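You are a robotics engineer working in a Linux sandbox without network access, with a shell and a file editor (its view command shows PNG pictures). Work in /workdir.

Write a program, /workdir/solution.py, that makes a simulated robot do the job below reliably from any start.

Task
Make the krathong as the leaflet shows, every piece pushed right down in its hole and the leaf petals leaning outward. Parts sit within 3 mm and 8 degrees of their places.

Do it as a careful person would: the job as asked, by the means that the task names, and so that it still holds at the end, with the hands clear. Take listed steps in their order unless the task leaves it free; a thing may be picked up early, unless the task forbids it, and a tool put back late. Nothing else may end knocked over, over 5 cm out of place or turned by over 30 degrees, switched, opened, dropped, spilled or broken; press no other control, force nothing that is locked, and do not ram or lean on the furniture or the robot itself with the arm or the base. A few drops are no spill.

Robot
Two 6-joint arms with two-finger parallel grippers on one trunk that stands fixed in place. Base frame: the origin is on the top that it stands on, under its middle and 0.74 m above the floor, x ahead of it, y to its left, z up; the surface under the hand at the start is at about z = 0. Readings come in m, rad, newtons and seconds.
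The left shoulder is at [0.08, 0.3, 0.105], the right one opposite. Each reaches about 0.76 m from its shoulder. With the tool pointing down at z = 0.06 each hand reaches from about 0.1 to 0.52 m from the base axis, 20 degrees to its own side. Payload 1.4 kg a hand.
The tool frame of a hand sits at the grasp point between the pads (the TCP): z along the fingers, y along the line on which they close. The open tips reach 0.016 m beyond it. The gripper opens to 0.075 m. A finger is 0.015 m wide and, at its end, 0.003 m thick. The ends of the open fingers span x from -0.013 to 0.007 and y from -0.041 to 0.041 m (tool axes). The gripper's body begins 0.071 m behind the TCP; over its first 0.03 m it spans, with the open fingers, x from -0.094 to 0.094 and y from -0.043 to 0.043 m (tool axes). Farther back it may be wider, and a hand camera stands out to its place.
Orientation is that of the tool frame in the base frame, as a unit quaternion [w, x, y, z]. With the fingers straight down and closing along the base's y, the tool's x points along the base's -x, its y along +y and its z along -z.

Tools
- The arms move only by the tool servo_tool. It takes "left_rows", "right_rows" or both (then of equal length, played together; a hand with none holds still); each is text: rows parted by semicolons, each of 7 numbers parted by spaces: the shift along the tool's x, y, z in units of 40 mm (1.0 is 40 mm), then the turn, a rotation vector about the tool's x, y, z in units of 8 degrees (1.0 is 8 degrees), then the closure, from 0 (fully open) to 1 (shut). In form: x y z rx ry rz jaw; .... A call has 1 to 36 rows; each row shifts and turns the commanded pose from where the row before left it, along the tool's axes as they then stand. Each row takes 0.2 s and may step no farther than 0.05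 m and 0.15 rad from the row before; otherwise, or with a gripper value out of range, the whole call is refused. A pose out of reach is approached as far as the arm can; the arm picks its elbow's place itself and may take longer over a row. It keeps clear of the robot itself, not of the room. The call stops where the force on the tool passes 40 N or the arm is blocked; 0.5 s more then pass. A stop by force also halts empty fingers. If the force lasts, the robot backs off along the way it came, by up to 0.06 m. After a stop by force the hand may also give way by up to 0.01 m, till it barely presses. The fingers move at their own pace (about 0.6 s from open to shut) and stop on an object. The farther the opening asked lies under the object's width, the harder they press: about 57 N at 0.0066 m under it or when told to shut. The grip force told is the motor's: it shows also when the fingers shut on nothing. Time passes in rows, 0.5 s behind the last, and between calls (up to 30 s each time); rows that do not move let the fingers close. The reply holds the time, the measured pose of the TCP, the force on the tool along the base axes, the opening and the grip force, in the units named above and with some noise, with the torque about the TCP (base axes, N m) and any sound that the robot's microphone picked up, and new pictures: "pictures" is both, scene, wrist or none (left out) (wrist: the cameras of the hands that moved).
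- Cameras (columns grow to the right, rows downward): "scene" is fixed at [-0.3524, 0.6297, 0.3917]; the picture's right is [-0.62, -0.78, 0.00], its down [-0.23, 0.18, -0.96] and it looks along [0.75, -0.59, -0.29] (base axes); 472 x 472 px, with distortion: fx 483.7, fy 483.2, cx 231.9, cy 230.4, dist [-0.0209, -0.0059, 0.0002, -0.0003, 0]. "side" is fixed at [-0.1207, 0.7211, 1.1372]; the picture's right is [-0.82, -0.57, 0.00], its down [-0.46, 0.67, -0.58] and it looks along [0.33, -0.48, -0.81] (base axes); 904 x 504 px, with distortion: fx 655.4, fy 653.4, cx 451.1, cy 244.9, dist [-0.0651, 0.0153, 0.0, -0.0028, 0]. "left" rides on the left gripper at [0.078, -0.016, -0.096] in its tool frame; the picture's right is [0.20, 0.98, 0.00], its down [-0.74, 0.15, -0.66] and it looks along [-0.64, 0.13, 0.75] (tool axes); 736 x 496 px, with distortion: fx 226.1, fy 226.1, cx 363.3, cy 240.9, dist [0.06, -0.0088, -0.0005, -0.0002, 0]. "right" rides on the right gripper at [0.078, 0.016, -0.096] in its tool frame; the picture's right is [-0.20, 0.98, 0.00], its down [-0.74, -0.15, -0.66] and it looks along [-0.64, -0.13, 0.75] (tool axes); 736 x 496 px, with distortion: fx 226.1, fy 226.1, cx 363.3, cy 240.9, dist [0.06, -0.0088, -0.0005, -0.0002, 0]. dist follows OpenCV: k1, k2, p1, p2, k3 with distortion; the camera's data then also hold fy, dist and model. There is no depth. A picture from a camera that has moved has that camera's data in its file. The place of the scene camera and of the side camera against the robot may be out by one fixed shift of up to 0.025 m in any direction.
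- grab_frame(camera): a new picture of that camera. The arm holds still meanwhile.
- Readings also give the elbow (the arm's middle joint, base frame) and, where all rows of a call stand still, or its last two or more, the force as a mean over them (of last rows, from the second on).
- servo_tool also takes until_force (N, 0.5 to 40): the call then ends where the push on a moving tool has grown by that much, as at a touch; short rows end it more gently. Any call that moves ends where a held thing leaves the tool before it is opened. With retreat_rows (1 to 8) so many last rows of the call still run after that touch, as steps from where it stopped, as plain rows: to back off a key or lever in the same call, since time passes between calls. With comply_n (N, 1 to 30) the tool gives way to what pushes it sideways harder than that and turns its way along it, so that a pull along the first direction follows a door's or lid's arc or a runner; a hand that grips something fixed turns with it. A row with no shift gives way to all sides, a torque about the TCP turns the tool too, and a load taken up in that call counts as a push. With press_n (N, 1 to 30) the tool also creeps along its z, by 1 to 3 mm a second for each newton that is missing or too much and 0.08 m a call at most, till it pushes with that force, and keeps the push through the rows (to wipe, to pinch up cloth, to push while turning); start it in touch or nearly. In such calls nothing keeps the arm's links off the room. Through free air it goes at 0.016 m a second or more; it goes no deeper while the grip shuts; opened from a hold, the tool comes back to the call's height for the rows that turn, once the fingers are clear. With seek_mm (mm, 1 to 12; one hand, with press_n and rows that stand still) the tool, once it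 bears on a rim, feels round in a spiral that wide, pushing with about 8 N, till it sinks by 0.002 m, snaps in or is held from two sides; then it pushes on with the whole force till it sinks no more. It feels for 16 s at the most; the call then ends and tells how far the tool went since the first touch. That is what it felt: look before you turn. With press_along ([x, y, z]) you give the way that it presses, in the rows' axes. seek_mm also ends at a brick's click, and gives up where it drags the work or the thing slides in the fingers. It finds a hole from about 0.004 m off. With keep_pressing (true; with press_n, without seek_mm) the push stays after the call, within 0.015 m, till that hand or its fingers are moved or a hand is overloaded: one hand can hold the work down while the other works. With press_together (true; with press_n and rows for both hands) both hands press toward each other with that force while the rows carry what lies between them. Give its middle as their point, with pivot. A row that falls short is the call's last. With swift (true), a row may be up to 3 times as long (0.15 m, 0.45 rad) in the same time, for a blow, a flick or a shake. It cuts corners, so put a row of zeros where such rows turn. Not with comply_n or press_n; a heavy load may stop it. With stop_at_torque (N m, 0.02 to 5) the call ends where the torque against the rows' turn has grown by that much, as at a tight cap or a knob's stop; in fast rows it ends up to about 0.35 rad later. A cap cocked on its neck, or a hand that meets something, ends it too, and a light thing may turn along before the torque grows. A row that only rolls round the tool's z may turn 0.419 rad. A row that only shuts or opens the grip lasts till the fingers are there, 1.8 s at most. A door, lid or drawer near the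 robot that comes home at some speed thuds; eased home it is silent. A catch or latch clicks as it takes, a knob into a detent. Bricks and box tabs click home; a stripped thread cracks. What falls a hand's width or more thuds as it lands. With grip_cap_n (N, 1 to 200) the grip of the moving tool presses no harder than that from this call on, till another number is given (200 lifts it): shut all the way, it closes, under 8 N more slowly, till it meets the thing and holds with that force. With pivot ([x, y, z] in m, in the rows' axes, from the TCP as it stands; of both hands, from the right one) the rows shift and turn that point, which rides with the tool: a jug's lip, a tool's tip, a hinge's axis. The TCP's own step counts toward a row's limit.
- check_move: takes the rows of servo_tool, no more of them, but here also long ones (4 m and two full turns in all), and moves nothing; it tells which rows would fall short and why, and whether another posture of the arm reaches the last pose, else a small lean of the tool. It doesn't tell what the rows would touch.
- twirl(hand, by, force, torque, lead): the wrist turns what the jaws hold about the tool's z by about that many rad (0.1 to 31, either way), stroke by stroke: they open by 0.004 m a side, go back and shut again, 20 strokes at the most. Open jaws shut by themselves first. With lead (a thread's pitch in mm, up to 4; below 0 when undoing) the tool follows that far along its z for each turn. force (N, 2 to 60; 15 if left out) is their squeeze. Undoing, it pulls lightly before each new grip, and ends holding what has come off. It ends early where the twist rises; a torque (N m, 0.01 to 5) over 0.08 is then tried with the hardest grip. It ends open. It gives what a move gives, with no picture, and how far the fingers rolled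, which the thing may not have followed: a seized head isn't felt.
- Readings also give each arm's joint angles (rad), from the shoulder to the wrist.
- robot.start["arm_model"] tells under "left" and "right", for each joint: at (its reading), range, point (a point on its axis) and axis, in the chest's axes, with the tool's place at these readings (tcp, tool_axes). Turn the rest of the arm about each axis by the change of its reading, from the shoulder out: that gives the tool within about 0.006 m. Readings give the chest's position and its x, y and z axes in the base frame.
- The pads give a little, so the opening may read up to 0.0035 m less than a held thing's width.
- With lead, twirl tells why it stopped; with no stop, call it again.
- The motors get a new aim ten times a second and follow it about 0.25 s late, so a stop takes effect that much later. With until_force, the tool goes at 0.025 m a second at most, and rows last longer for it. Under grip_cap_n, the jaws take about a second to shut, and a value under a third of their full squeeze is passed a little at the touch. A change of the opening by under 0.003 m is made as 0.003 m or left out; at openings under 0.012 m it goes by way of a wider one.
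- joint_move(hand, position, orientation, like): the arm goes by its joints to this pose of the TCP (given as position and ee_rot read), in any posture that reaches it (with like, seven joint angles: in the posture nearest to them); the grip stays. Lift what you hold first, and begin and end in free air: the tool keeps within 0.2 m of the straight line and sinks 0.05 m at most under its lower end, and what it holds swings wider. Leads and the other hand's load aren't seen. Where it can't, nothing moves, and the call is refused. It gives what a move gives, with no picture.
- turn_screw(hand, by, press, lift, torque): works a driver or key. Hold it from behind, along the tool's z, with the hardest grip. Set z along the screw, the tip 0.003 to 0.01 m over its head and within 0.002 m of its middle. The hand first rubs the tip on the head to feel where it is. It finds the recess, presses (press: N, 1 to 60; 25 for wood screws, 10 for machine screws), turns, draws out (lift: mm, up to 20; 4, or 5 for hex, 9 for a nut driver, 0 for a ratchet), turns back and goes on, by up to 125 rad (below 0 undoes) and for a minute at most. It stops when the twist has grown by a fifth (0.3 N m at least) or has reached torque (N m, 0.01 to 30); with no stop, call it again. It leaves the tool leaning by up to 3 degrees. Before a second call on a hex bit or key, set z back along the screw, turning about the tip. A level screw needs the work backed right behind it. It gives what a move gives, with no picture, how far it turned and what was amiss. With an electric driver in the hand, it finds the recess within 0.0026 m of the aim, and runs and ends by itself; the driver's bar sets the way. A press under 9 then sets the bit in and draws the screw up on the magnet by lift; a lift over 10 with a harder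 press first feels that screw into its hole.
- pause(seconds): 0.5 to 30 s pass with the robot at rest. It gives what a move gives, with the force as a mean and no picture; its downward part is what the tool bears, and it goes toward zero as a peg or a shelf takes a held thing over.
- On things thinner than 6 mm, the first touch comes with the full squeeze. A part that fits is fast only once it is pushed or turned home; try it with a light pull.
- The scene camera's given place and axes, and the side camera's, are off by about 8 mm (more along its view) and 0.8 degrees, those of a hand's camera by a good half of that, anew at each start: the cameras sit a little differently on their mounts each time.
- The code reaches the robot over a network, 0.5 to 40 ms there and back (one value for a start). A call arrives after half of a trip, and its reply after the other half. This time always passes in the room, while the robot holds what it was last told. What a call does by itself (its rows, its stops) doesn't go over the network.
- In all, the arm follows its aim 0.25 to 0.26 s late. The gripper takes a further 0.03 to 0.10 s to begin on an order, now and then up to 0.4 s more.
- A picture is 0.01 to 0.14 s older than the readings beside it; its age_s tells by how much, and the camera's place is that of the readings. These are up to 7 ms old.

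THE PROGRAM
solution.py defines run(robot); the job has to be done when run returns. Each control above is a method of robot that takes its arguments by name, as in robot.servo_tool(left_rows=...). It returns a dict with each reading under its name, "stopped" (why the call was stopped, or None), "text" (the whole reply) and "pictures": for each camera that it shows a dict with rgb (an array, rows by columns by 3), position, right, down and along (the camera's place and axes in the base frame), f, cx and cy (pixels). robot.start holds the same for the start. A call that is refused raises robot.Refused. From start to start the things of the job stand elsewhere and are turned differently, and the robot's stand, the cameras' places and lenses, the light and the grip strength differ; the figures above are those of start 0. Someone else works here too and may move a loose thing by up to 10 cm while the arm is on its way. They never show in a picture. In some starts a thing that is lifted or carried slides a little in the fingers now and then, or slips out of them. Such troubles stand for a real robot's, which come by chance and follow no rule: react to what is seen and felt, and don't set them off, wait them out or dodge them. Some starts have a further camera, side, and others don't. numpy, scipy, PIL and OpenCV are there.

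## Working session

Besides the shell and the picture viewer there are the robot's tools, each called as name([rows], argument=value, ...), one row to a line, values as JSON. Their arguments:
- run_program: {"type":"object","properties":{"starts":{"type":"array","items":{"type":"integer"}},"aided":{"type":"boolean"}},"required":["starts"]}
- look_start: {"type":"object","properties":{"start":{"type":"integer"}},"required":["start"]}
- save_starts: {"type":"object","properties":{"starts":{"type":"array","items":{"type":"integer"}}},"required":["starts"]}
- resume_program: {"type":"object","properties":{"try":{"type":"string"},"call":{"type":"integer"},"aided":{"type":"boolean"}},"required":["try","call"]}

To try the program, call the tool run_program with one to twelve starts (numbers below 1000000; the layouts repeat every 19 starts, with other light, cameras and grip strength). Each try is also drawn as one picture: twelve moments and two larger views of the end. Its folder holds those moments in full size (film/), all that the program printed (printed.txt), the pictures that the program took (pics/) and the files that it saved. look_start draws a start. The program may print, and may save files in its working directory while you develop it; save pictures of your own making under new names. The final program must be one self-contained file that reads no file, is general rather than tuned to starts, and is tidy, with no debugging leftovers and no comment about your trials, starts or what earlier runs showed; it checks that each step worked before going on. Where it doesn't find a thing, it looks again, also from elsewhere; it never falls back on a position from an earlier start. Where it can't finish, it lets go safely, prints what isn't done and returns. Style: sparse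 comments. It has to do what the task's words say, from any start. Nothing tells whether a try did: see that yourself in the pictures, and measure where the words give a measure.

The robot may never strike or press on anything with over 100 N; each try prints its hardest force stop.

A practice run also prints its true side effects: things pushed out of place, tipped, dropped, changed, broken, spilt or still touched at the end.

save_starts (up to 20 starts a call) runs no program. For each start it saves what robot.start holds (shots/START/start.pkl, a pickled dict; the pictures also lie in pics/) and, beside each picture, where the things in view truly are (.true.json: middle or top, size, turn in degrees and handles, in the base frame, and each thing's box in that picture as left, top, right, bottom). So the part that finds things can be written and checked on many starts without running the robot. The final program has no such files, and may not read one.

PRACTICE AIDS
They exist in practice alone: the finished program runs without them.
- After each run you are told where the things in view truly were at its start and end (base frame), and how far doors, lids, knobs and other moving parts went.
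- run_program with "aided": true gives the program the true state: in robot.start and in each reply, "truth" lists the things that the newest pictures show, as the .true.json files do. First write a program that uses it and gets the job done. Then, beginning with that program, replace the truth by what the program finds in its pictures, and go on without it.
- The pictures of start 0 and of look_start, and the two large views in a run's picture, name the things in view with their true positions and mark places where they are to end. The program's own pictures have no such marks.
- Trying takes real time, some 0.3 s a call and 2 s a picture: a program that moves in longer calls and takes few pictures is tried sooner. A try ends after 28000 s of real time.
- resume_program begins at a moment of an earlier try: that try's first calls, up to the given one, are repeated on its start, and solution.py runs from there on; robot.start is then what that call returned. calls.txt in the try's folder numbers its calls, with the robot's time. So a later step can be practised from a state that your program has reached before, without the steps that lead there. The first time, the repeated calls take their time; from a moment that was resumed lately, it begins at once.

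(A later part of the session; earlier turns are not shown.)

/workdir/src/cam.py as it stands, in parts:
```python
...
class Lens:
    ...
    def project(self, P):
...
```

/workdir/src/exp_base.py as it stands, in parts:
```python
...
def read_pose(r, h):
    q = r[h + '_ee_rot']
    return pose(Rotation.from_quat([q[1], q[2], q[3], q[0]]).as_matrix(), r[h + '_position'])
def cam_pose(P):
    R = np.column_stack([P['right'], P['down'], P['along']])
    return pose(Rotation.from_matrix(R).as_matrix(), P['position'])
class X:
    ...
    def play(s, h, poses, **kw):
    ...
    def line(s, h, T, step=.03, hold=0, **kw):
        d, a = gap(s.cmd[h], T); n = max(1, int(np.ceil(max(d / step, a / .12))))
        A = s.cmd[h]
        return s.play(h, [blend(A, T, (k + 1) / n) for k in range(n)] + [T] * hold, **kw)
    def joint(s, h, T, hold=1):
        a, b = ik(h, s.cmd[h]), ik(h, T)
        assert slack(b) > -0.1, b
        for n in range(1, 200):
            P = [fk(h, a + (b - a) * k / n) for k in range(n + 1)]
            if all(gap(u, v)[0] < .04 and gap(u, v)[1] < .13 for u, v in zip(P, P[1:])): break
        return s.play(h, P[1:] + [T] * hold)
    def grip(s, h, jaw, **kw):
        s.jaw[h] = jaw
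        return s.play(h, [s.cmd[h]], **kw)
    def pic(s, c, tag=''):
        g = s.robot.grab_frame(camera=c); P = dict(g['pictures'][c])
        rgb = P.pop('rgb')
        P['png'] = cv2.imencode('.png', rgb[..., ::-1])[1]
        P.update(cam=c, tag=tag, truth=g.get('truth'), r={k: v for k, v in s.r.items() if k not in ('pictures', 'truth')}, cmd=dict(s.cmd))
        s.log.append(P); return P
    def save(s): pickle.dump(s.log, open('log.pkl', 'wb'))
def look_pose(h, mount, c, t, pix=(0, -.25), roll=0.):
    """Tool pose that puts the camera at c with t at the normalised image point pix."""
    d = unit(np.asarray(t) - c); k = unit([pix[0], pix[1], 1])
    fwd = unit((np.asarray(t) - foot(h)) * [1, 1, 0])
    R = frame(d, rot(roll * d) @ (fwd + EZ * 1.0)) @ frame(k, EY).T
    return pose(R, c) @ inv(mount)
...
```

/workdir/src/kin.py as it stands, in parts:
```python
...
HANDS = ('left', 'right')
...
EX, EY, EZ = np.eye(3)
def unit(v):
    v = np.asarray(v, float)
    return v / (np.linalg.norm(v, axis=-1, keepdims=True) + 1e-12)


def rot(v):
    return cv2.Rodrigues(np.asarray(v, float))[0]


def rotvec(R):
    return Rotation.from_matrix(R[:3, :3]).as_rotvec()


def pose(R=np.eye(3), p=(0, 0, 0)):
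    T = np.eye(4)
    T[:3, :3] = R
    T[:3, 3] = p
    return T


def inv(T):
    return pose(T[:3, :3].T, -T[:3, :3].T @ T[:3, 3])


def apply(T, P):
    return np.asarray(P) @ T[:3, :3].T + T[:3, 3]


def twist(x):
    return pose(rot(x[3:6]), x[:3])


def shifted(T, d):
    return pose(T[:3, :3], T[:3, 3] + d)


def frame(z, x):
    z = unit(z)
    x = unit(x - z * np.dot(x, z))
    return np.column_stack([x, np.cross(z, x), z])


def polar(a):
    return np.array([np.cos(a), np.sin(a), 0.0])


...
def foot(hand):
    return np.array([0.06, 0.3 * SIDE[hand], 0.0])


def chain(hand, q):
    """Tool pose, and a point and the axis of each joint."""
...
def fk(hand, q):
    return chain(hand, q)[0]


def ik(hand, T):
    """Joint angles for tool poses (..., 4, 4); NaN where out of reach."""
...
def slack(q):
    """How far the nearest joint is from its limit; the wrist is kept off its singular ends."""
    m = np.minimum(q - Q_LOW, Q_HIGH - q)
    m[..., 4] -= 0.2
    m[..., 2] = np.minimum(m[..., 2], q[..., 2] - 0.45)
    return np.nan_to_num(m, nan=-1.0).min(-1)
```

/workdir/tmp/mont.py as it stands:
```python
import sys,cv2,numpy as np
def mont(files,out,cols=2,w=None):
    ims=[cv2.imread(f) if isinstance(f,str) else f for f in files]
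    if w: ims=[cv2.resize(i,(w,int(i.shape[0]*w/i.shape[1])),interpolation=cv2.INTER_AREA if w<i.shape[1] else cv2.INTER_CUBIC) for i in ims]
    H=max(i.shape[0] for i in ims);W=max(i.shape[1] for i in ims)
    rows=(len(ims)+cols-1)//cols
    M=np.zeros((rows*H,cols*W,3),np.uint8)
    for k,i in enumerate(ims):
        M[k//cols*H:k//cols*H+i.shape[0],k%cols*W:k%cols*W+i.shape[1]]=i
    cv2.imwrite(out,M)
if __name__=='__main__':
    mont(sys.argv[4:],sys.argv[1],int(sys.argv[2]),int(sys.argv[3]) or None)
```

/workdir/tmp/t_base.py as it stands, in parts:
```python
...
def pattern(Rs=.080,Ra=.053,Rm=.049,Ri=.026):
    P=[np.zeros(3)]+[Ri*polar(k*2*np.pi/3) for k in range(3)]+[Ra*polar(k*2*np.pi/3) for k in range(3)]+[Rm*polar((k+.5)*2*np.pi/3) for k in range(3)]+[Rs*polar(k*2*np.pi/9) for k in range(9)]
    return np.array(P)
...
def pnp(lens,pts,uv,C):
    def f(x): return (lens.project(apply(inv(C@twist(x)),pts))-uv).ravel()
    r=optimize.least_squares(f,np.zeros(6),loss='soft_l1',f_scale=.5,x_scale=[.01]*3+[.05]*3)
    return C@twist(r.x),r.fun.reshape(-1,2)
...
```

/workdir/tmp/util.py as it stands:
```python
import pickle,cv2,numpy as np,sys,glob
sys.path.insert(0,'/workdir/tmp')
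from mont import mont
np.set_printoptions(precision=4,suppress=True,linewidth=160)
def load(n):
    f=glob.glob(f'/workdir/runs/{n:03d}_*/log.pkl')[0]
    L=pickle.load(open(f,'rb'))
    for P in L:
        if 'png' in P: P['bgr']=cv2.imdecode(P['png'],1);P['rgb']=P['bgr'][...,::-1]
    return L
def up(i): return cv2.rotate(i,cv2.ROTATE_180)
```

```bash
cd /workdir; cat > tmp/t_cal.py <<'E'
__name__='x'
exec(open('tmp/t_base.py').read())
n=int(sys.argv[1]);B0,obs=pickle.load(open(f'tmp/reg{n}.pkl','rb'))
lens=Lens.__new__(Lens);lens.__dict__=obs[0]['lens']
def torque(h,q):
    T,p,a=chain(h,q)
    coms=[(p[1]+p[2])/2,(p[2]+p[3])/2,(p[3]+p[4])/2,p[4]+T[:3,2]*.02,apply(T,[-.04,0,-.095])]
    ms=[1.3,1.0,.45,.4,.7];first=[1,2,3,4,5]
    return np.array([sum(np.dot(a[j],np.cross(c-p[j],[0,0,-9.81*m])) for c,m,f in zip(coms,ms,first) if f>=j) for j in range(6)])
for o in obs:
    o['q']=ik(o['h'],o['T']);o['tau']=torque(o['h'],o['q']);o['M']=inv(o['T'])@o['cam'];o['dq']=ik(o['h'],o['cmd'])-o['q']
def fit(terms,verbose=True):
    sizes=dict(off=6,mount=6,flex=6,play=6,foot=6,gain=6,fric=6,sin=6,cos=6)
    prior=dict(off=[.05]*6,mount=[.01]*3+[.02]*3,flex=[.02]*6,play=[.02]*6,foot=[.01]*3+[.03]*3,gain=[.03]*6,fric=[.01]*6,sin=[.03]*6,cos=[.03]*6)
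    sig=np.r_[[.02,.02,.002,.1],[.005]*4,np.concatenate([prior[t] for t in terms]*2)]
    def unpack(x):
        d={};k=8
        for h in HANDS:
            d[h]={t:np.zeros(6) for t in sizes}
            for t in terms: d[h][t]=x[k:k+6];k+=6
        return d
    def cam(o,e):
        q=o['q'];q=q+e['off']+e['flex']*o['tau']+e['play']*np.tanh(o['tau']/.05)+e['gain']*(q-[.8,.2,1.5,1.1,1.57,0])+e['fric']*np.tanh(o['dq']/.002)+e['sin']*np.sin(q)+e['cos']*np.cos(q)
        F=pose(p=foot(o['h']))
        return F@twist(e['foot'])@inv(F)@fk(o['h'],q)@o['M']@twist(e['mount'])
    def f(x):
        d=unpack(x);B=B0@twist(np.r_[x[:3],0,0,x[3]]);pat=pattern(*(np.array([.080,.053,.049,.026])+x[4:8]))
        return np.concatenate([(lens.project(apply(inv(cam(o,d[o['h']]))@B,pat[o['idx']]))-o['uv']).ravel() for o in obs]+[x/sig*.5])
    r=optimize.least_squares(f,sig*0,x_scale=sig);x=r.x;d=unpack(x)
    print(terms,'rms px %.3f'%r.fun[:-len(x)].std(),'base',x[:4],'pat',np.array([.080,.053,.049,.026])+x[4:8])
    if verbose:
        for h in HANDS:
            for t in terms: print('  ',h,t,np.degrees(d[h][t]).round(2) if t not in('mount','foot') else np.r_[d[h][t][:3]*1e3,np.degrees(d[h][t][3:])].round(2))
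        B=B0@twist(np.r_[x[:3],0,0,x[3]]);pat=pattern(*(np.array([.080,.053,.049,.026])+x[4:8]));E=[];R=[]
        for o in obs:
            C,res=pnp(lens,pat[o['idx']],o['uv'],o['C']);D=inv(cam(o,d[o['h']])@inv(o['M']))@B@C@inv(o['M']);E.append(np.r_[D[:3,3]*1e3,np.degrees(rotvec(D))]);R.append(res.std())
        print('   tcp resid',np.std(E,0).round(2),'pnp rms',np.mean(R))
fit(['off','mount'])
fit(['off','mount','flex'],0)
fit(['off','mount','flex','play'])
fit(['off','mount','flex','foot'],0)
fit(['off','mount','flex','gain'],0)
fit(['off','mount','flex','fric'],0)
fit(['off','mount','flex','play','foot','gain','fric'])
E
time python3 tmp/t_cal.py 3
```

```text
['off', 'mount'] rms px 0.874 base [-0.0089 -0.0008  0.0012  0.0097] pat [0.0805 0.0538 0.0488 0.0271]
   left off [-1.84  0.96 -0.03  3.23 -3.93 -2.02]
   left mount [-6.66  1.08 -0.91 -0.09  1.78 -1.59]
   right off [-0.53  0.83 -0.05  2.35 -1.72 -0.81]
   right mount [ -5.69   1.85 -13.4   -0.3    1.33  -0.15]
   tcp resid [1.78 1.98 0.9  0.73 0.64 0.45] pnp rms 0.13620943487009216
['off', 'mount', 'flex'] rms px 0.738 base [-0.0148 -0.0003  0.006   0.0114] pat [0.0799 0.0534 0.0484 0.0269]
['off', 'mount', 'flex', 'play'] rms px 0.665 base [-0.0146 -0.001   0.0054  0.0106] pat [0.0801 0.0535 0.0485 0.0269]
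   left off [-1.28 -1.5   1.57  2.4  -3.88 -0.48]
   left mount [-4.15  2.67 -0.11  0.09  0.98 -0.79]
   left flex [ 0.    0.18 -0.1   0.37  0.25 -0.02]
   left play [-0.   -0.24  0.25  0.39  0.05 -0.17]
   right off [-0.01 -1.06  2.01  1.58 -1.74 -0.76]
   right mount [ -3.36   4.49 -14.82  -0.17   0.89  -0.24]
   right flex [ 0.    0.13 -0.21 -0.12 -1.61  0.09]
   right play [ 0.   -0.17  0.32  0.44  0.33  0.48]
   tcp resid [1.83 1.65 1.13 0.63 0.69 0.28] pnp rms 0.1362290754459394
['off', 'mount', 'flex', 'foot'] rms px 0.618 base [-0.0123 -0.0017  0.0001  0.0067] pat [0.0805 0.0538 0.0488 0.0271]
['off', 'mount', 'flex', 'gain'] rms px 0.679 base [-0.0163 -0.0029  0.0059  0.0063] pat [0.08   0.0534 0.0484 0.0269]
['off', 'mount', 'flex', 'fric'] rms px 0.669 base [-0.0137 -0.0015  0.0058  0.011 ] pat [0.0801 0.0535 0.0485 0.0269]
['off', 'mount', 'flex', 'play', 'foot', 'gain', 'fric'] rms px 0.458 base [-0.0069 -0.0036 -0.0003  0.0051] pat [0.0825 0.0551 0.05   0.0277]
   left off [-0.7   2.07  2.48  1.34 -4.05  0.89]
   left mount [-0.63 -1.19 -0.76  0.14  0.08  0.1 ]
   left flex [-0.   -0.09 -0.58  1.42  0.97 -0.02]
   left play [-0.    0.33  0.4   0.17  0.08 -0.29]
   left foot [ 1.04  8.85  6.91  0.7  -0.83  0.25]
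   left gain [-0.02  1.5   1.16  0.78  0.53  0.01]
   left fric [-0.08 -0.05 -0.03  0.02  0.01 -0.06]
   right off [-0.28 -1.13  0.12  1.41 -1.8   0.  ]
   right mount [ -5.62   2.51 -15.27   0.33   1.4   -0.65]
   right flex [-0.    0.23 -0.02  0.46 -0.17  0.06]
   right play [ 0.   -0.18  0.02  0.29  0.24  1.05]
   right foot [ 0.7  -7.98  1.1  -0.83 -0.59 -0.1 ]
   right gain [0.59 0.21 1.6  1.35 0.52 0.14]
   right fric [-0.06 -0.01  0.01  0.04  0.03 -0.  ]
   tcp resid [0.54 0.79 0.94 0.24 0.21 0.15] pnp rms 0.13606906487600942
real	0m18.561s
user	0m23.180s
sys	0m0.102s
```

```bash
cd /workdir; cat > tmp/t_cal2.py <<'E'
__name__='x'
exec(open('tmp/t_base.py').read())
n=int(sys.argv[1]);B0,obs=pickle.load(open(f'tmp/reg{n}.pkl','rb'))
lens=Lens.__new__(Lens);lens.__dict__=obs[0]['lens']
def torque(h,q):
    T,p,a=chain(h,q)
    coms=[(p[1]+p[2])/2,(p[2]+p[3])/2,(p[3]+p[4])/2,p[4]+T[:3,2]*.02,apply(T,[-.04,0,-.095])]
    ms=[1.3,1.0,.45,.4,.7];first=[1,2,3,4,5]
    return np.array([sum(np.dot(a[j],np.cross(c-p[j],[0,0,-9.81*m])) for c,m,f in zip(coms,ms,first) if f>=j) for j in range(6)])
prev={}
for o in obs:
    o['q']=ik(o['h'],o['T']);o['tau']=torque(o['h'],o['q']);o['M']=inv(o['T'])@o['cam'];o['dq']=ik(o['h'],o['cmd'])-o['q']
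    o['dir']=np.sign(o['q']-prev.get(o['h'],o['q']));prev[o['h']]=o['q']
def fit(terms,verbose=True,free=None):
    names='off mount flex play foot gain fric sin cos dir len noise sin2 cos2 tilt'.split()
    prior=dict(off=[.05]*6,mount=[.01]*3+[.02]*3,flex=[.02]*6,play=[.02]*6,foot=[.01]*3+[.03]*3,gain=[.03]*6,fric=[.01]*6,sin=[.03]*6,cos=[.03]*6,dir=[.01]*6,len=[.003]*6,sin2=[.03]*6,cos2=[.03]*6,tilt=[.02]*6)
    sig=np.r_[[.002,.002,.0005,.02],[.005]*4,np.concatenate([prior[t] for t in terms]*2)]
    n0=len(sig)
    if free is not None: sig=np.r_[sig,np.tile(free,len(obs))]
    def unpack(x):
        d={};k=8
        for h in HANDS:
            d[h]={t:np.zeros(6) for t in names}
            for t in terms: d[h][t]=x[k:k+6];k+=6
        return d
    def cam(o,e,extra=0):
        q=o['q'];q=q+extra+e['off']+e['flex']*o['tau']+e['play']*np.tanh(o['tau']/.05)+e['gain']*(q-[.8,.2,1.5,1.1,1.57,0])+e['fric']*np.tanh(o['dq']/.002)+e['sin']*np.sin(q)+e['cos']*np.cos(q)+e['dir']*o['dir']+e['sin2']*np.sin(2*q)+e['cos2']*np.cos(2*q)
        F=pose(p=foot(o['h']));T,p,a=chain(o['h'],q)
        l=e['len'];T=shifted(T,unit(p[2]-p[1])*l[0]+unit(p[3]-p[2])*l[1]+unit(p[4]-p[3])*l[2]+a[1]*l[3]+a[4]*l[4]+unit((p[1]-p[0])*[1,1,0])*l[5])
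        return F@twist(e['foot'])@inv(F)@T@o['M']@twist(e['mount'])
    def f(x):
        d=unpack(x);B=B0@twist(np.r_[x[:3],0,0,x[3]]);pat=pattern(*(np.array([.080,.053,.049,.026])+x[4:8]))
        return np.concatenate([(lens.project(apply(inv(cam(o,d[o['h']],0 if free is None else x[n0+6*k:n0+6*k+6]))@B,pat[o['idx']]))-o['uv']).ravel() for k,o in enumerate(obs)]+[x/sig*.2])
    r=optimize.least_squares(f,sig*0,x_scale=sig,max_nfev=8);x=r.x;d=unpack(x)
    print(terms,'rms px %.3f'%r.fun[:-len(x)].std(),'base',x[:4],'pat',np.array([.080,.053,.049,.026])+x[4:8])
    if verbose:
        for h in HANDS:
            for t in terms: print('  ',h,t,np.degrees(d[h][t]).round(2) if t not in('mount','foot','len') else np.r_[d[h][t][:3]*1e3,np.degrees(d[h][t][3:]) if t!='len' else d[h][t][3:]*1e3].round(2))
    return x[n0:].reshape(-1,6)
if len(sys.argv)==2:
    b=['off','mount','foot']
    fit(b,1)
    for t in (['len'],['dir'],['gain'],['sin','cos'],['flex'],['play'],['sin2','cos2']): fit(b+t,0)
    e=np.degrees(fit(b,1,[.005]*6))
    import PIL.Image
    im=np.full((4*220,6*300,3),255,np.uint8)
    for r,h in enumerate(HANDS):
        k=[i for i,o in enumerate(obs) if o['h']==h]
        for j in range(6):
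            for rr,key in enumerate(('q','tau')):
                v=np.array([obs[i][key][j] for i in k]);u=(v-v.min())/(np.ptp(v)+1e-9)
                cv2.putText(im,f'{h} j{j+1} {key} {v.min():.2f}..{v.max():.2f}',(j*300+5,(r*2+rr)*220+15),0,.5,(0,0,0))
                cv2.rectangle(im,(j*300,(r*2+rr)*220),(j*300+300,(r*2+rr)*220+220),(0,0,0))
                for a,i in zip(u,k): cv2.circle(im,(int(j*300+20+260*a),int((r*2+rr)*220+110-e[i,j]*100)),3,(255,0,0) if obs[i]['dir'][j]>0 else (0,0,255),-1)
    cv2.imwrite('tmp/m.png',im)
E
time python3 tmp/t_cal2.py 3
```

```text
['off', 'mount', 'foot'] rms px 0.659 base [-0.0009 -0.0001  0.      0.0048] pat [0.081  0.0541 0.049  0.0272]
   left off [-0.72  1.89  0.14  2.72 -4.01 -1.17]
   left mount [-5.44  1.63 -0.83  0.08  1.48 -1.39]
   left foot [12.63  6.4  -1.62  0.02 -1.52  0.26]
   right off [-0.18  1.65  0.28  1.48 -1.89  4.12]
   right mount [-15.19   4.97 -11.49   0.37   4.15  -3.6 ]
   right foot [ 9.07 -3.85 -1.04 -0.   -1.53 -0.06]
['off', 'mount', 'foot', 'len'] rms px 0.582 base [-0.0013 -0.0001  0.      0.0059] pat [0.0794 0.053  0.0481 0.0267]
['off', 'mount', 'foot', 'dir'] rms px 0.387 base [-0.0008 -0.0001  0.      0.0046] pat [0.0809 0.0541 0.049  0.0272]
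['off', 'mount', 'foot', 'gain'] rms px 0.610 base [-0.0009 -0.0001  0.      0.0055] pat [0.0807 0.0539 0.0489 0.0271]
['off', 'mount', 'foot', 'sin', 'cos'] rms px 0.565 base [-0.0009 -0.0001  0.      0.0079] pat [0.081  0.0541 0.049  0.0272]
['off', 'mount', 'foot', 'flex'] rms px 0.616 base [-0.001  -0.0002  0.      0.0051] pat [0.0805 0.0538 0.0488 0.0271]
['off', 'mount', 'foot', 'play'] rms px 0.618 base [-0.0009 -0.0002  0.      0.0048] pat [0.0811 0.0541 0.0491 0.0273]
['off', 'mount', 'foot', 'sin2', 'cos2'] rms px 0.549 base [-0.0009 -0.0001  0.      0.006 ] pat [0.0805 0.0538 0.0488 0.0271]
['off', 'mount', 'foot'] rms px 0.147 base [-0.0008 -0.      0.      0.0026] pat [0.0809 0.054  0.049  0.0272]
   left off [-0.71  0.65  0.32  2.74 -3.89  0.65]
   left mount [-1.11  1.6   0.12  0.16  0.15  0.04]
   left foot [11.66  6.78 -1.88  0.56 -0.79  0.26]
   right off [-0.11  0.22  0.44  1.49 -1.92 -0.97]
   right mount [ -1.72   1.6  -10.89   0.12   0.36   0.16]
   right foot [ 8.16 -5.94  0.28 -0.77 -0.68 -0.04]
real	0m43.784s
user	0m50.143s
sys	0m0.194s
```

View /workdir/tmp/m.png

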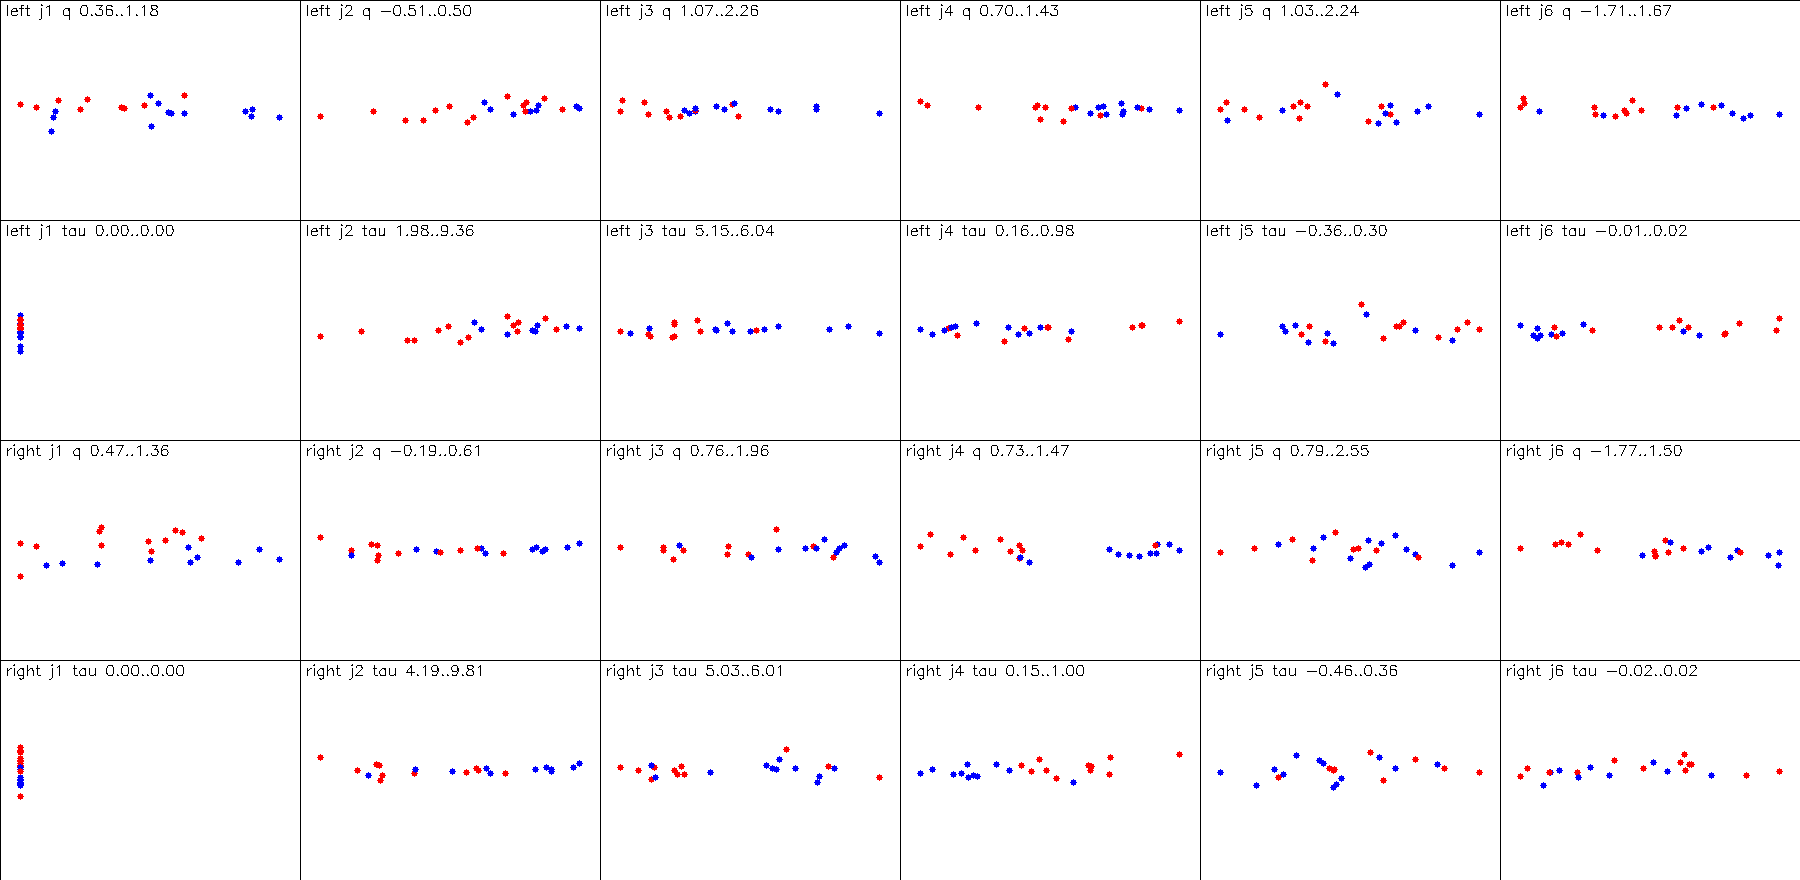

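```bash
cd /workdir
cat > src/exp3.py <<'E'
CAL = {'left': ([-0.71,0.65,0.32,2.74,-3.89,0.65],[-1.11,1.6,0.12,0.16,0.15,0.04],[11.66,6.78,-1.88,0.56,-0.79,0.26]),
       'right': ([-0.11,0.22,0.44,1.49,-1.92,-0.97],[-1.72,1.6,-10.89,0.12,0.36,0.16],[8.16,-5.94,0.28,-0.77,-0.68,-0.04])}
def tw(v): return twist(np.r_[np.array(v[:3]) * 1e-3, np.radians(v[3:])])
def FT(h): return pose(p=foot(h)) @ tw(CAL[h][2]) @ pose(p=-foot(h))
def to_cmd(h, T): return fk(h, ik(h, inv(FT(h)) @ T) - np.radians(CAL[h][0]))
def to_true(h, T): return FT(h) @ fk(h, ik(h, T) + np.radians(CAL[h][0]))
DOWN = np.diag([-1., 1, -1])
BODY2 = np.array([[0,y,.016] for y in (-.04,.04)] + [[x,y,z] for x in(-.09,0.) for y in(-.07,.07) for z in(-.05,-.11)] + [[x,y,z] for x in (.07,.1) for y in(-.035,.035) for z in(-.08,-.12)])
def run(robot):
    x = X(robot); np.set_printoptions(precision=2, suppress=True, linewidth=150)
    M = {h: x.mount[h] @ tw(CAL[h][1]) for h in HANDS}
    park = {h: fk(h, [-.3, .1, 1.3, 1.2, 1.57, 0]) for h in HANDS}
    for h in HANDS: x.joint(h, park[h])
    for j in (0, .25, .5, .75, .9, 1):
        for h in HANDS:
            x.grip(h, j); x.play(h, [x.cmd[h]]); x.pic(h, 'self'); print(j, x.r[h + '_grip_width'], x.r[h + '_gripper_force'])
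    for h in HANDS: x.grip(h, 0)
    rng = np.random.default_rng(2)
    def views(h, t, n, dmin, dmax, zmin, tag, elmin=.3):
        t = np.array(t); got = []
        for _ in range(40000):
            if len(got) == n: break
            az = rng.uniform(-np.pi, np.pi); el = rng.uniform(elmin, 1.5); d = rng.uniform(dmin, dmax)
            u = np.cos(el) * polar(az) + np.sin(el) * EZ
            if any(u @ g > .9 for g in got): continue
            T = look_pose(h, M[h], t + d * u, t, (rng.uniform(-.4, .4), rng.uniform(-.6, -.3)), rng.uniform(-1.8, 1.8))
            if not slack(ik(h, T)) > .1: continue
            B = apply(T, BODY2)
            if B[:, 2].min() < zmin or B[:, 0].max() > .54: continue
            hi = shifted(T, [0, 0, .025])
            if not slack(ik(h, hi)) > .08: continue
            q = ik(h, to_cmd(h, hi)); a = ik(h, x.cmd[h])
            B = np.array([apply(fk(h, a + (q - a) * k / 10), BODY2) for k in range(11)]).reshape(-1, 3)
            if B[:, 2].min() < zmin + .01: continue
            x.joint(h, to_cmd(h, hi), 0); x.line(h, to_cmd(h, T), hold=2); x.pic(h, tag); x.line(h, to_cmd(h, hi)); got.append(u)
        print(tag, len(got))
    views('left', [.339, .382, .06], 8, .09, .13, .112, 'stand')
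    views('left', [.216, .162, .016], 7, .08, .11, .062, 'lie107')
    views('left', [.21, .261, .016], 5, .08, .11, .062, 'lie78')
    x.joint('left', park['left'])
    views('right', [.202, -.343, .025], 3, .08, .12, .075, 'mar')
    x.joint('right', park['right'])
    views('right', [.335, -.129, .025], 3, .08, .12, .07, 'ama')
    x.joint('right', park['right'])
    views('right', [.44, -.30, .06], 4, .12, .2, .15, 'sticks', .2)
    x.joint('right', park['right'])
    t = np.array([.33, .08, .25])
    best = max((look_pose('right', M['right'], np.array([.30, -.13, .22]), t, (0, -.45), r) for r in np.arange(-3, 3, .1)), key=lambda T: slack(ik('right', T)) - 3 * max(0, apply(T, BODY2)[:, 1].max() + .03))
    print(ik('right', best), apply(best, BODY2).max(0), apply(best, BODY2).min(0))
    q = ik('left', pose(rot(-.6 * EZ) @ rot(-.6 * EY) @ DOWN, [.36, .1, .18]))
    x.joint('left', fk('left', q)); x.joint('right', to_cmd('right', best))
    for r in (-1.9, -1.2, -.5, .3, 1.1, 1.9):
        q[5] = r; x.joint('left', fk('left', q), 2); x.pic('right', 'gripper')
    x.save()
E
cat src/kin.py src/exp_base.py src/exp3.py > solution.py
```

```text
(no output)
```

run_program(starts=[0])

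```text
start 0: the program ran to its end; ended at 99 s after 58 calls; force stops 0; side effects: none; picture: runs/004_start0/film.png
truly, at the start (base frame, m): krathong base middle [0.363, 0.012, 0.02], turned -91.0 degrees; marigold flower middle [0.325, -0.245, 0.032], turned -85.0 degrees; marigold flower middle [0.27, -0.305, 0.035], turned -90.0 degrees; marigold flower middle [0.202, -0.343, 0.023], turned 17.0 degrees; globe amaranth flower middle [0.335, -0.129, 0.022], turned -157.0 degrees; globe amaranth flower middle [0.474, -0.338, 0.031], turned -66.0 degrees; globe amaranth flower middle [0.397, -0.434, 0.031], turned -14.0 degrees; folded leaf petal middle [0.141, 0.356, 0.004], turned 114.0 degrees; folded leaf petal middle [0.21, 0.261, 0.013], turned -178.0 degrees; folded leaf petal middle [0.216, 0.162, 0.016], turned -170.0 degrees; folded leaf petal middle [0.339, 0.382, 0.056], turned -87.0 degrees; folded leaf petal middle [0.343, 0.297, 0.056], turned -87.0 degrees; folded leaf petal middle [0.341, 0.155, 0.024], turned -12.0 degrees; folded leaf petal middle [0.424, 0.386, 0.056], turned -87.0 degrees; folded leaf petal middle [0.483, 0.322, 0.012], turned 141.0 degrees; folded leaf petal middle [0.38, 0.185, 0.016], turned -162.0 degrees
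truly, at the end (base frame, m): krathong base middle [0.363, 0.012, 0.02], turned -91.0 degrees; marigold flower middle [0.325, -0.245, 0.032], turned -85.0 degrees; marigold flower middle [0.27, -0.305, 0.035], turned -90.0 degrees; marigold flower middle [0.202, -0.343, 0.023], turned 17.0 degrees; globe amaranth flower middle [0.335, -0.129, 0.022], turned -157.0 degrees; globe amaranth flower middle [0.474, -0.338, 0.031], turned -66.0 degrees; globe amaranth flower middle [0.397, -0.434, 0.031], turned -14.0 degrees; folded leaf petal middle [0.141, 0.356, 0.004], turned 114.0 degrees; folded leaf petal middle [0.21, 0.261, 0.013], turned -178.0 degrees; folded leaf petal middle [0.216, 0.162, 0.016], turned -170.0 degrees; folded leaf petal middle [0.339, 0.382, 0.056], turned -87.0 degrees; folded leaf petal middle [0.343, 0.297, 0.056], turned -87.0 degrees; folded leaf petal middle [0.341, 0.155, 0.024], turned -12.0 degrees; folded leaf petal middle [0.424, 0.386, 0.056], turned -87.0 degrees; folded leaf petal middle [0.483, 0.322, 0.012], turned 141.0 degrees; folded leaf petal middle [0.38, 0.185, 0.016], turned -162.0 degrees
0 0.0749 0.0
0 0.0749 0.0
0.25 0.0559 0.0
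0.25 0.0559 0.2
0.5 0.0379 0.1
0.5 0.0379 0.0
0.75 0.019 0.0
0.75 0.019 0.1
0.9 0.0079 0.1
0.9 0.0079 0.0
1 0.0 44.1
1 0.0 44.1
stand 0
lie107 0
lie78 0
mar 0
ama 0
sticks 0
[ 0.74 -0.53  2.3  -0.07  1.03 -0.78] [0.36 0.01 0.41] [ 0.15 -0.16  0.19]
```

```bash
cd /workdir; python3 - <<'E'
exec(open('tmp/util.py').read())
L=load(4)
mont([up(P['bgr']) for P in L if P['tag']=='gripper'],'tmp/m.jpg',2)
mont([up(L[i]['bgr'])[:330,150:620] for i in (0,4,8,10,1,5,9,11)],'tmp/m2.jpg',4)
E
sed -i 's/8, .09, .13, .112/8, .11, .16, .112/; s/7, .08, .11, .062/7, .12, .16, .055/; s/5, .08, .11, .062/5, .12, .16, .055/; s/3, .08, .12, .075/3, .12, .16, .07/; s/3, .08, .12, .07,/3, .12, .16, .065,/; s/4, .12, .2, .15/4, .16, .24, .145/; s/rng.uniform(-.6, -.3)/rng.uniform(-.75, -.3)/' src/exp3.py
python3 - <<'E'
s=open('/workdir/src/exp3.py').read()
a=s.index("    for j in (0, .25");b=s.index("    rng = np")
c=s.index("    t = np.array([.33, .08");d=s.index("    x.save()")
open('/workdir/src/exp4.py','w').write(s[:a]+s[b:c]+s[d:])
E
cat src/kin.py src/exp_base.py src/exp4.py > solution.py
```

```text
(no output)
```

View /workdir/tmp/m.jpg

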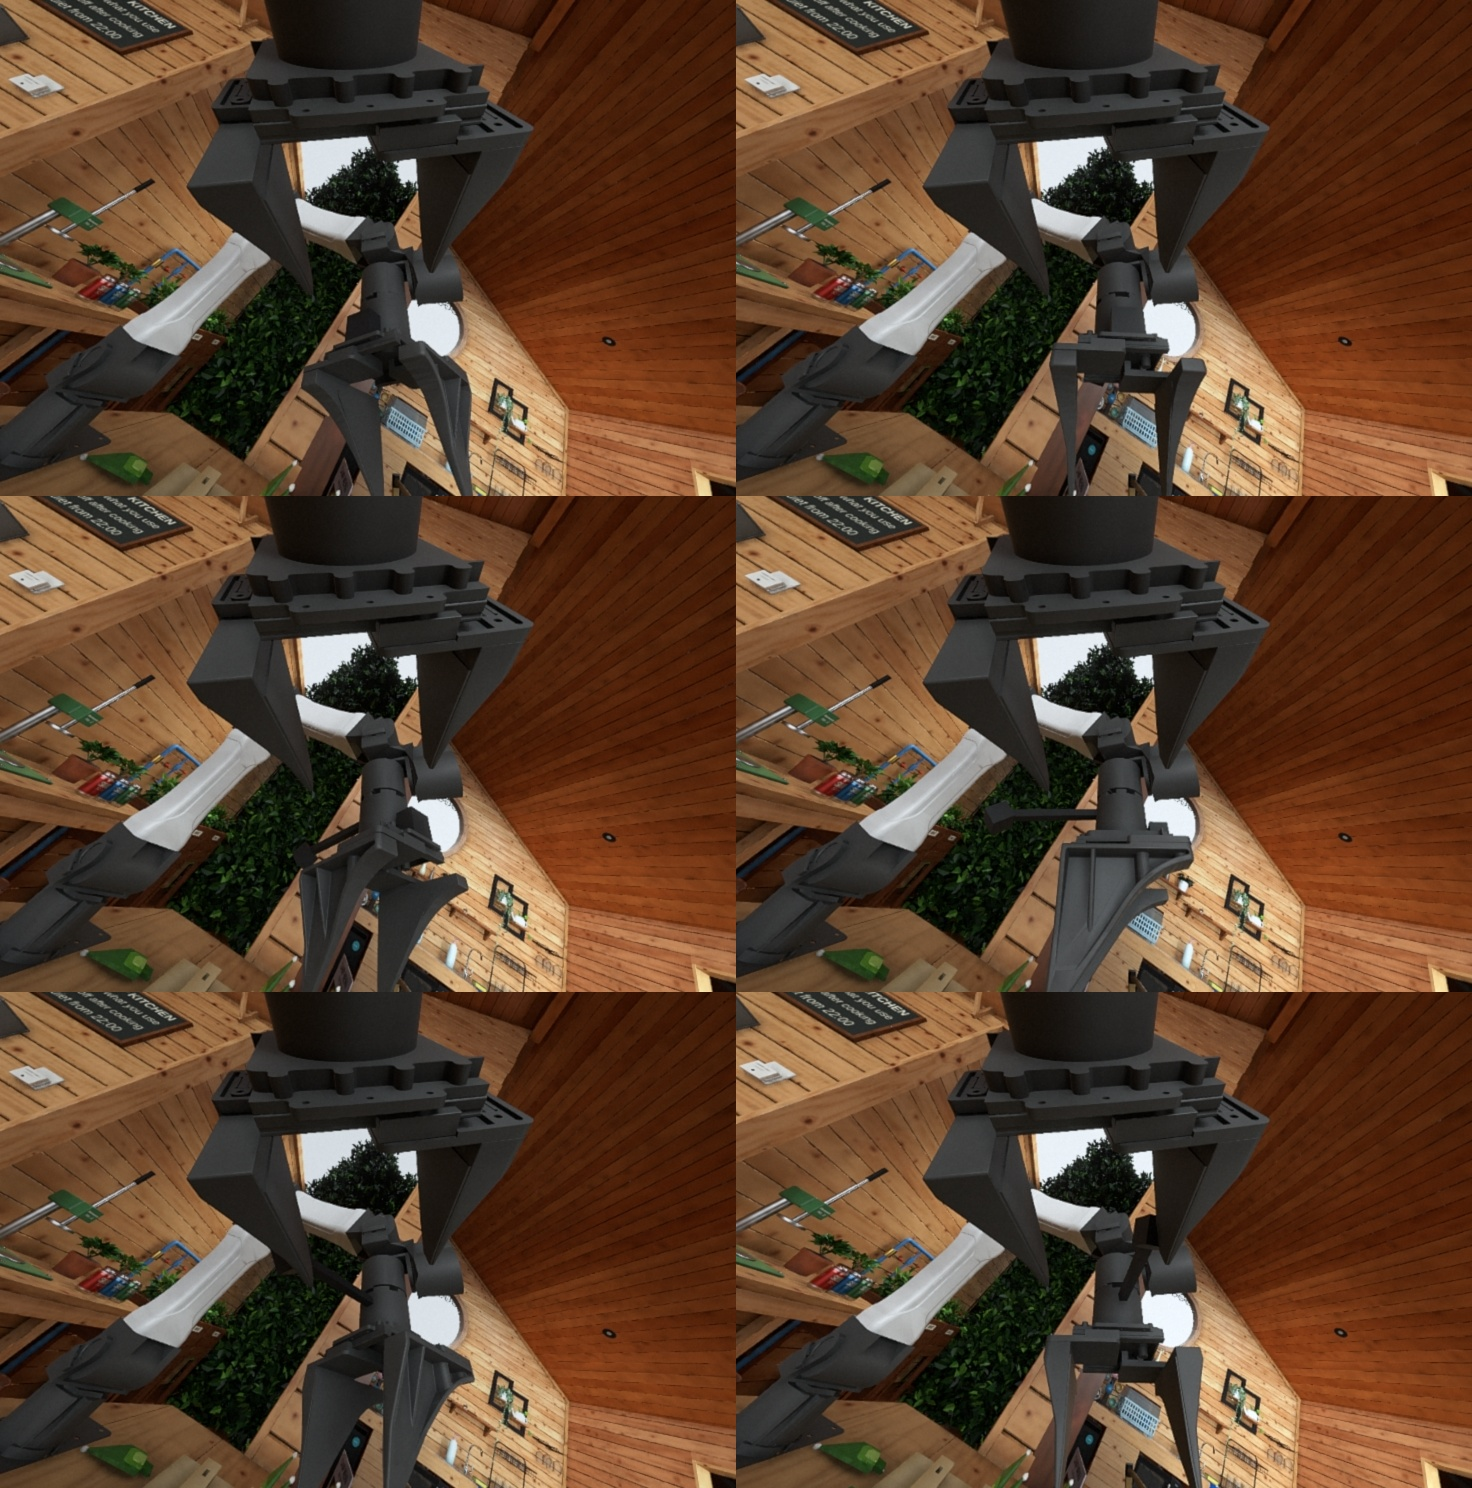

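View /workdir/tmp/m2.jpg

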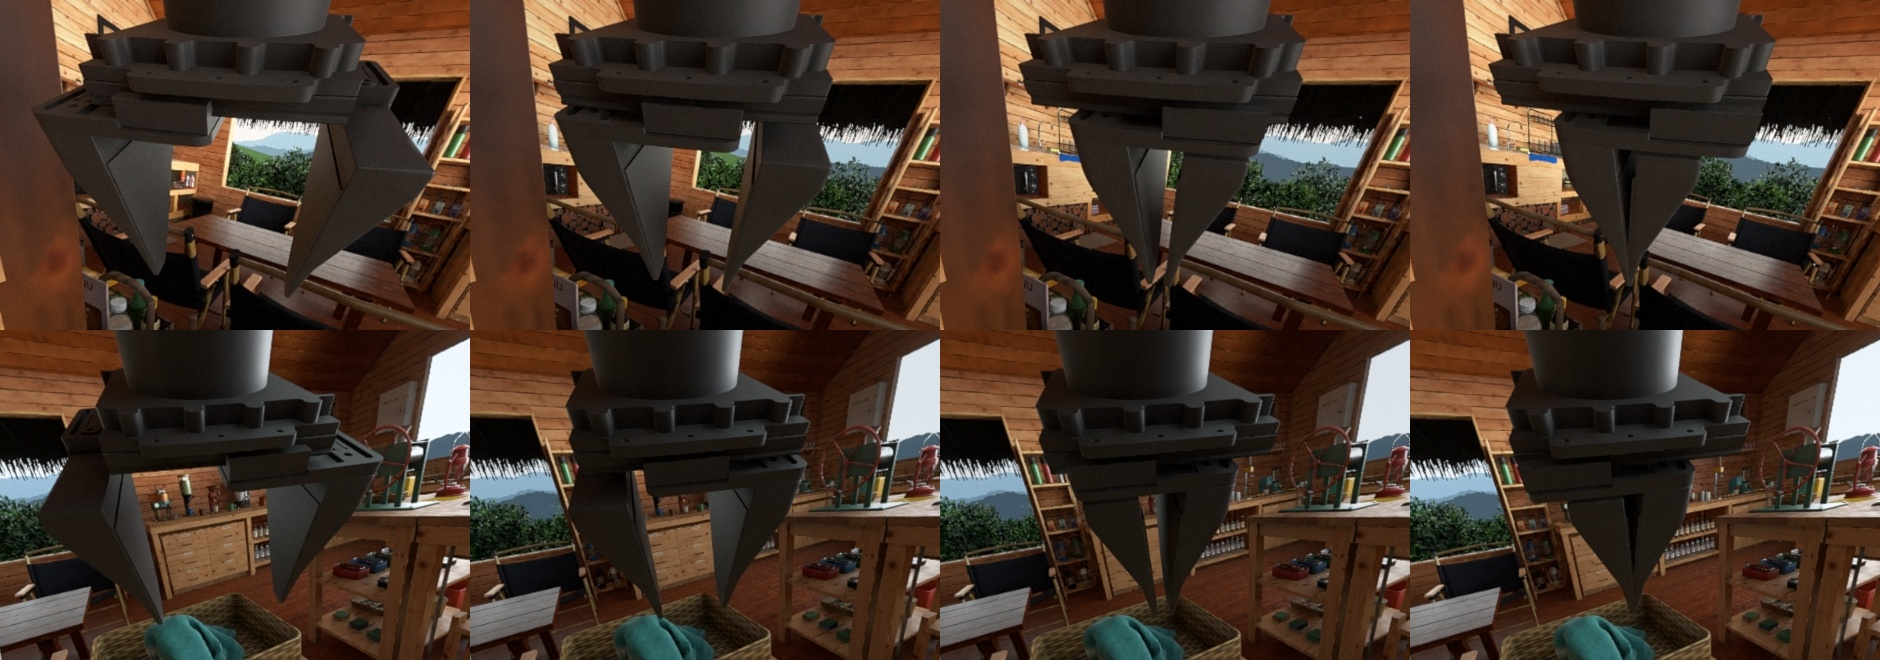

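run_program(starts=[0])

```text
start 0: the program ran to its end; ended at 176 s after 122 calls; force stops 0; side effects: none; picture: runs/005_start0/film.png
truly, at the start (base frame, m): krathong base middle [0.363, 0.012, 0.02], turned -91.0 degrees; marigold flower middle [0.325, -0.245, 0.032], turned -85.0 degrees; marigold flower middle [0.27, -0.305, 0.035], turned -90.0 degrees; marigold flower middle [0.202, -0.343, 0.023], turned 17.0 degrees; globe amaranth flower middle [0.335, -0.129, 0.022], turned -157.0 degrees; globe amaranth flower middle [0.474, -0.338, 0.031], turned -66.0 degrees; globe amaranth flower middle [0.397, -0.434, 0.031], turned -14.0 degrees; folded leaf petal middle [0.141, 0.356, 0.004], turned 114.0 degrees; folded leaf petal middle [0.21, 0.261, 0.013], turned -178.0 degrees; folded leaf petal middle [0.216, 0.162, 0.016], turned -170.0 degrees; folded leaf petal middle [0.339, 0.382, 0.056], turned -87.0 degrees; folded leaf petal middle [0.343, 0.297, 0.056], turned -87.0 degrees; folded leaf petal middle [0.341, 0.155, 0.024], turned -12.0 degrees; folded leaf petal middle [0.424, 0.386, 0.056], turned -87.0 degrees; folded leaf petal middle [0.483, 0.322, 0.012], turned 141.0 degrees; folded leaf petal middle [0.38, 0.185, 0.016], turned -162.0 degrees
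truly, at the end (base frame, m): krathong base middle [0.363, 0.012, 0.02], turned -91.0 degrees; marigold flower middle [0.325, -0.245, 0.032], turned -85.0 degrees; marigold flower middle [0.27, -0.305, 0.035], turned -90.0 degrees; marigold flower middle [0.202, -0.343, 0.023], turned 17.0 degrees; globe amaranth flower middle [0.335, -0.129, 0.022], turned -157.0 degrees; globe amaranth flower middle [0.474, -0.338, 0.031], turned -66.0 degrees; globe amaranth flower middle [0.397, -0.434, 0.031], turned -14.0 degrees; folded leaf petal middle [0.141, 0.356, 0.004], turned 114.0 degrees; folded leaf petal middle [0.21, 0.261, 0.013], turned -178.0 degrees; folded leaf petal middle [0.216, 0.162, 0.016], turned -170.0 degrees; folded leaf petal middle [0.339, 0.382, 0.056], turned -87.0 degrees; folded leaf petal middle [0.343, 0.297, 0.056], turned -87.0 degrees; folded leaf petal middle [0.341, 0.155, 0.024], turned -12.0 degrees; folded leaf petal middle [0.424, 0.386, 0.056], turned -87.0 degrees; folded leaf petal middle [0.483, 0.322, 0.012], turned 141.0 degrees; folded leaf petal middle [0.38, 0.185, 0.016], turned -162.0 degrees
stand 7
lie107 7
lie78 5
mar 3
ama 3
sticks 4
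```

```bash
cd /workdir; cat > tmp/v5.py <<'E'
exec(open('src/kin.py').read());exec(open('src/cam.py').read());exec(open('src/exp_base.py').read());exec(open('tmp/util.py').read());exec(open('src/exp4.py').read())
def true_cam(P):
    h=P['cam'];T=read_pose(P['r'],h);return to_true(h,T)@inv(T)@cam_pose(P)@tw(CAL[h][1])
def virt(P,C,t,half=.055,n=440,upv=EZ):
    d=np.asarray(t)-C[:3,3];R=frame(d,np.cross(d,upv));g=np.linspace(-half,half,n);X_,Y_=np.meshgrid(g,g)
    W=np.asarray(t)+X_[...,None]*R[:,0]+Y_[...,None]*R[:,1]
    uv=Lens(P).project(apply(inv(C),W)).astype(np.float32)
    im=cv2.remap(P['bgr'],uv,None,cv2.INTER_CUBIC)
    return (255*(im/255.)**.7).astype(np.uint8),(pose(R,C[:3,3]),np.linalg.norm(d)*(n-1)/2/half,(n-1)/2)
TG=dict(stand=[.339,.382,.06],lie107=[.216,.162,.016],lie78=[.21,.261,.016],mar=[.202,-.343,.025],ama=[.335,-.129,.025],sticks=[.44,-.30,.06])
if __name__=='__main__':
    L=load(5)
    mont([virt(P,true_cam(P),TG[P['tag']])[0] for P in L[:16]],'tmp/m.jpg',4)
    mont([virt(P,true_cam(P),TG[P['tag']],dict(mar=.035,ama=.035,sticks=.13).get(P['tag'],.055))[0] for P in L[17:]],'tmp/m2.jpg',4)
E
python3 tmp/v5.py
```

```text
(no output)
```

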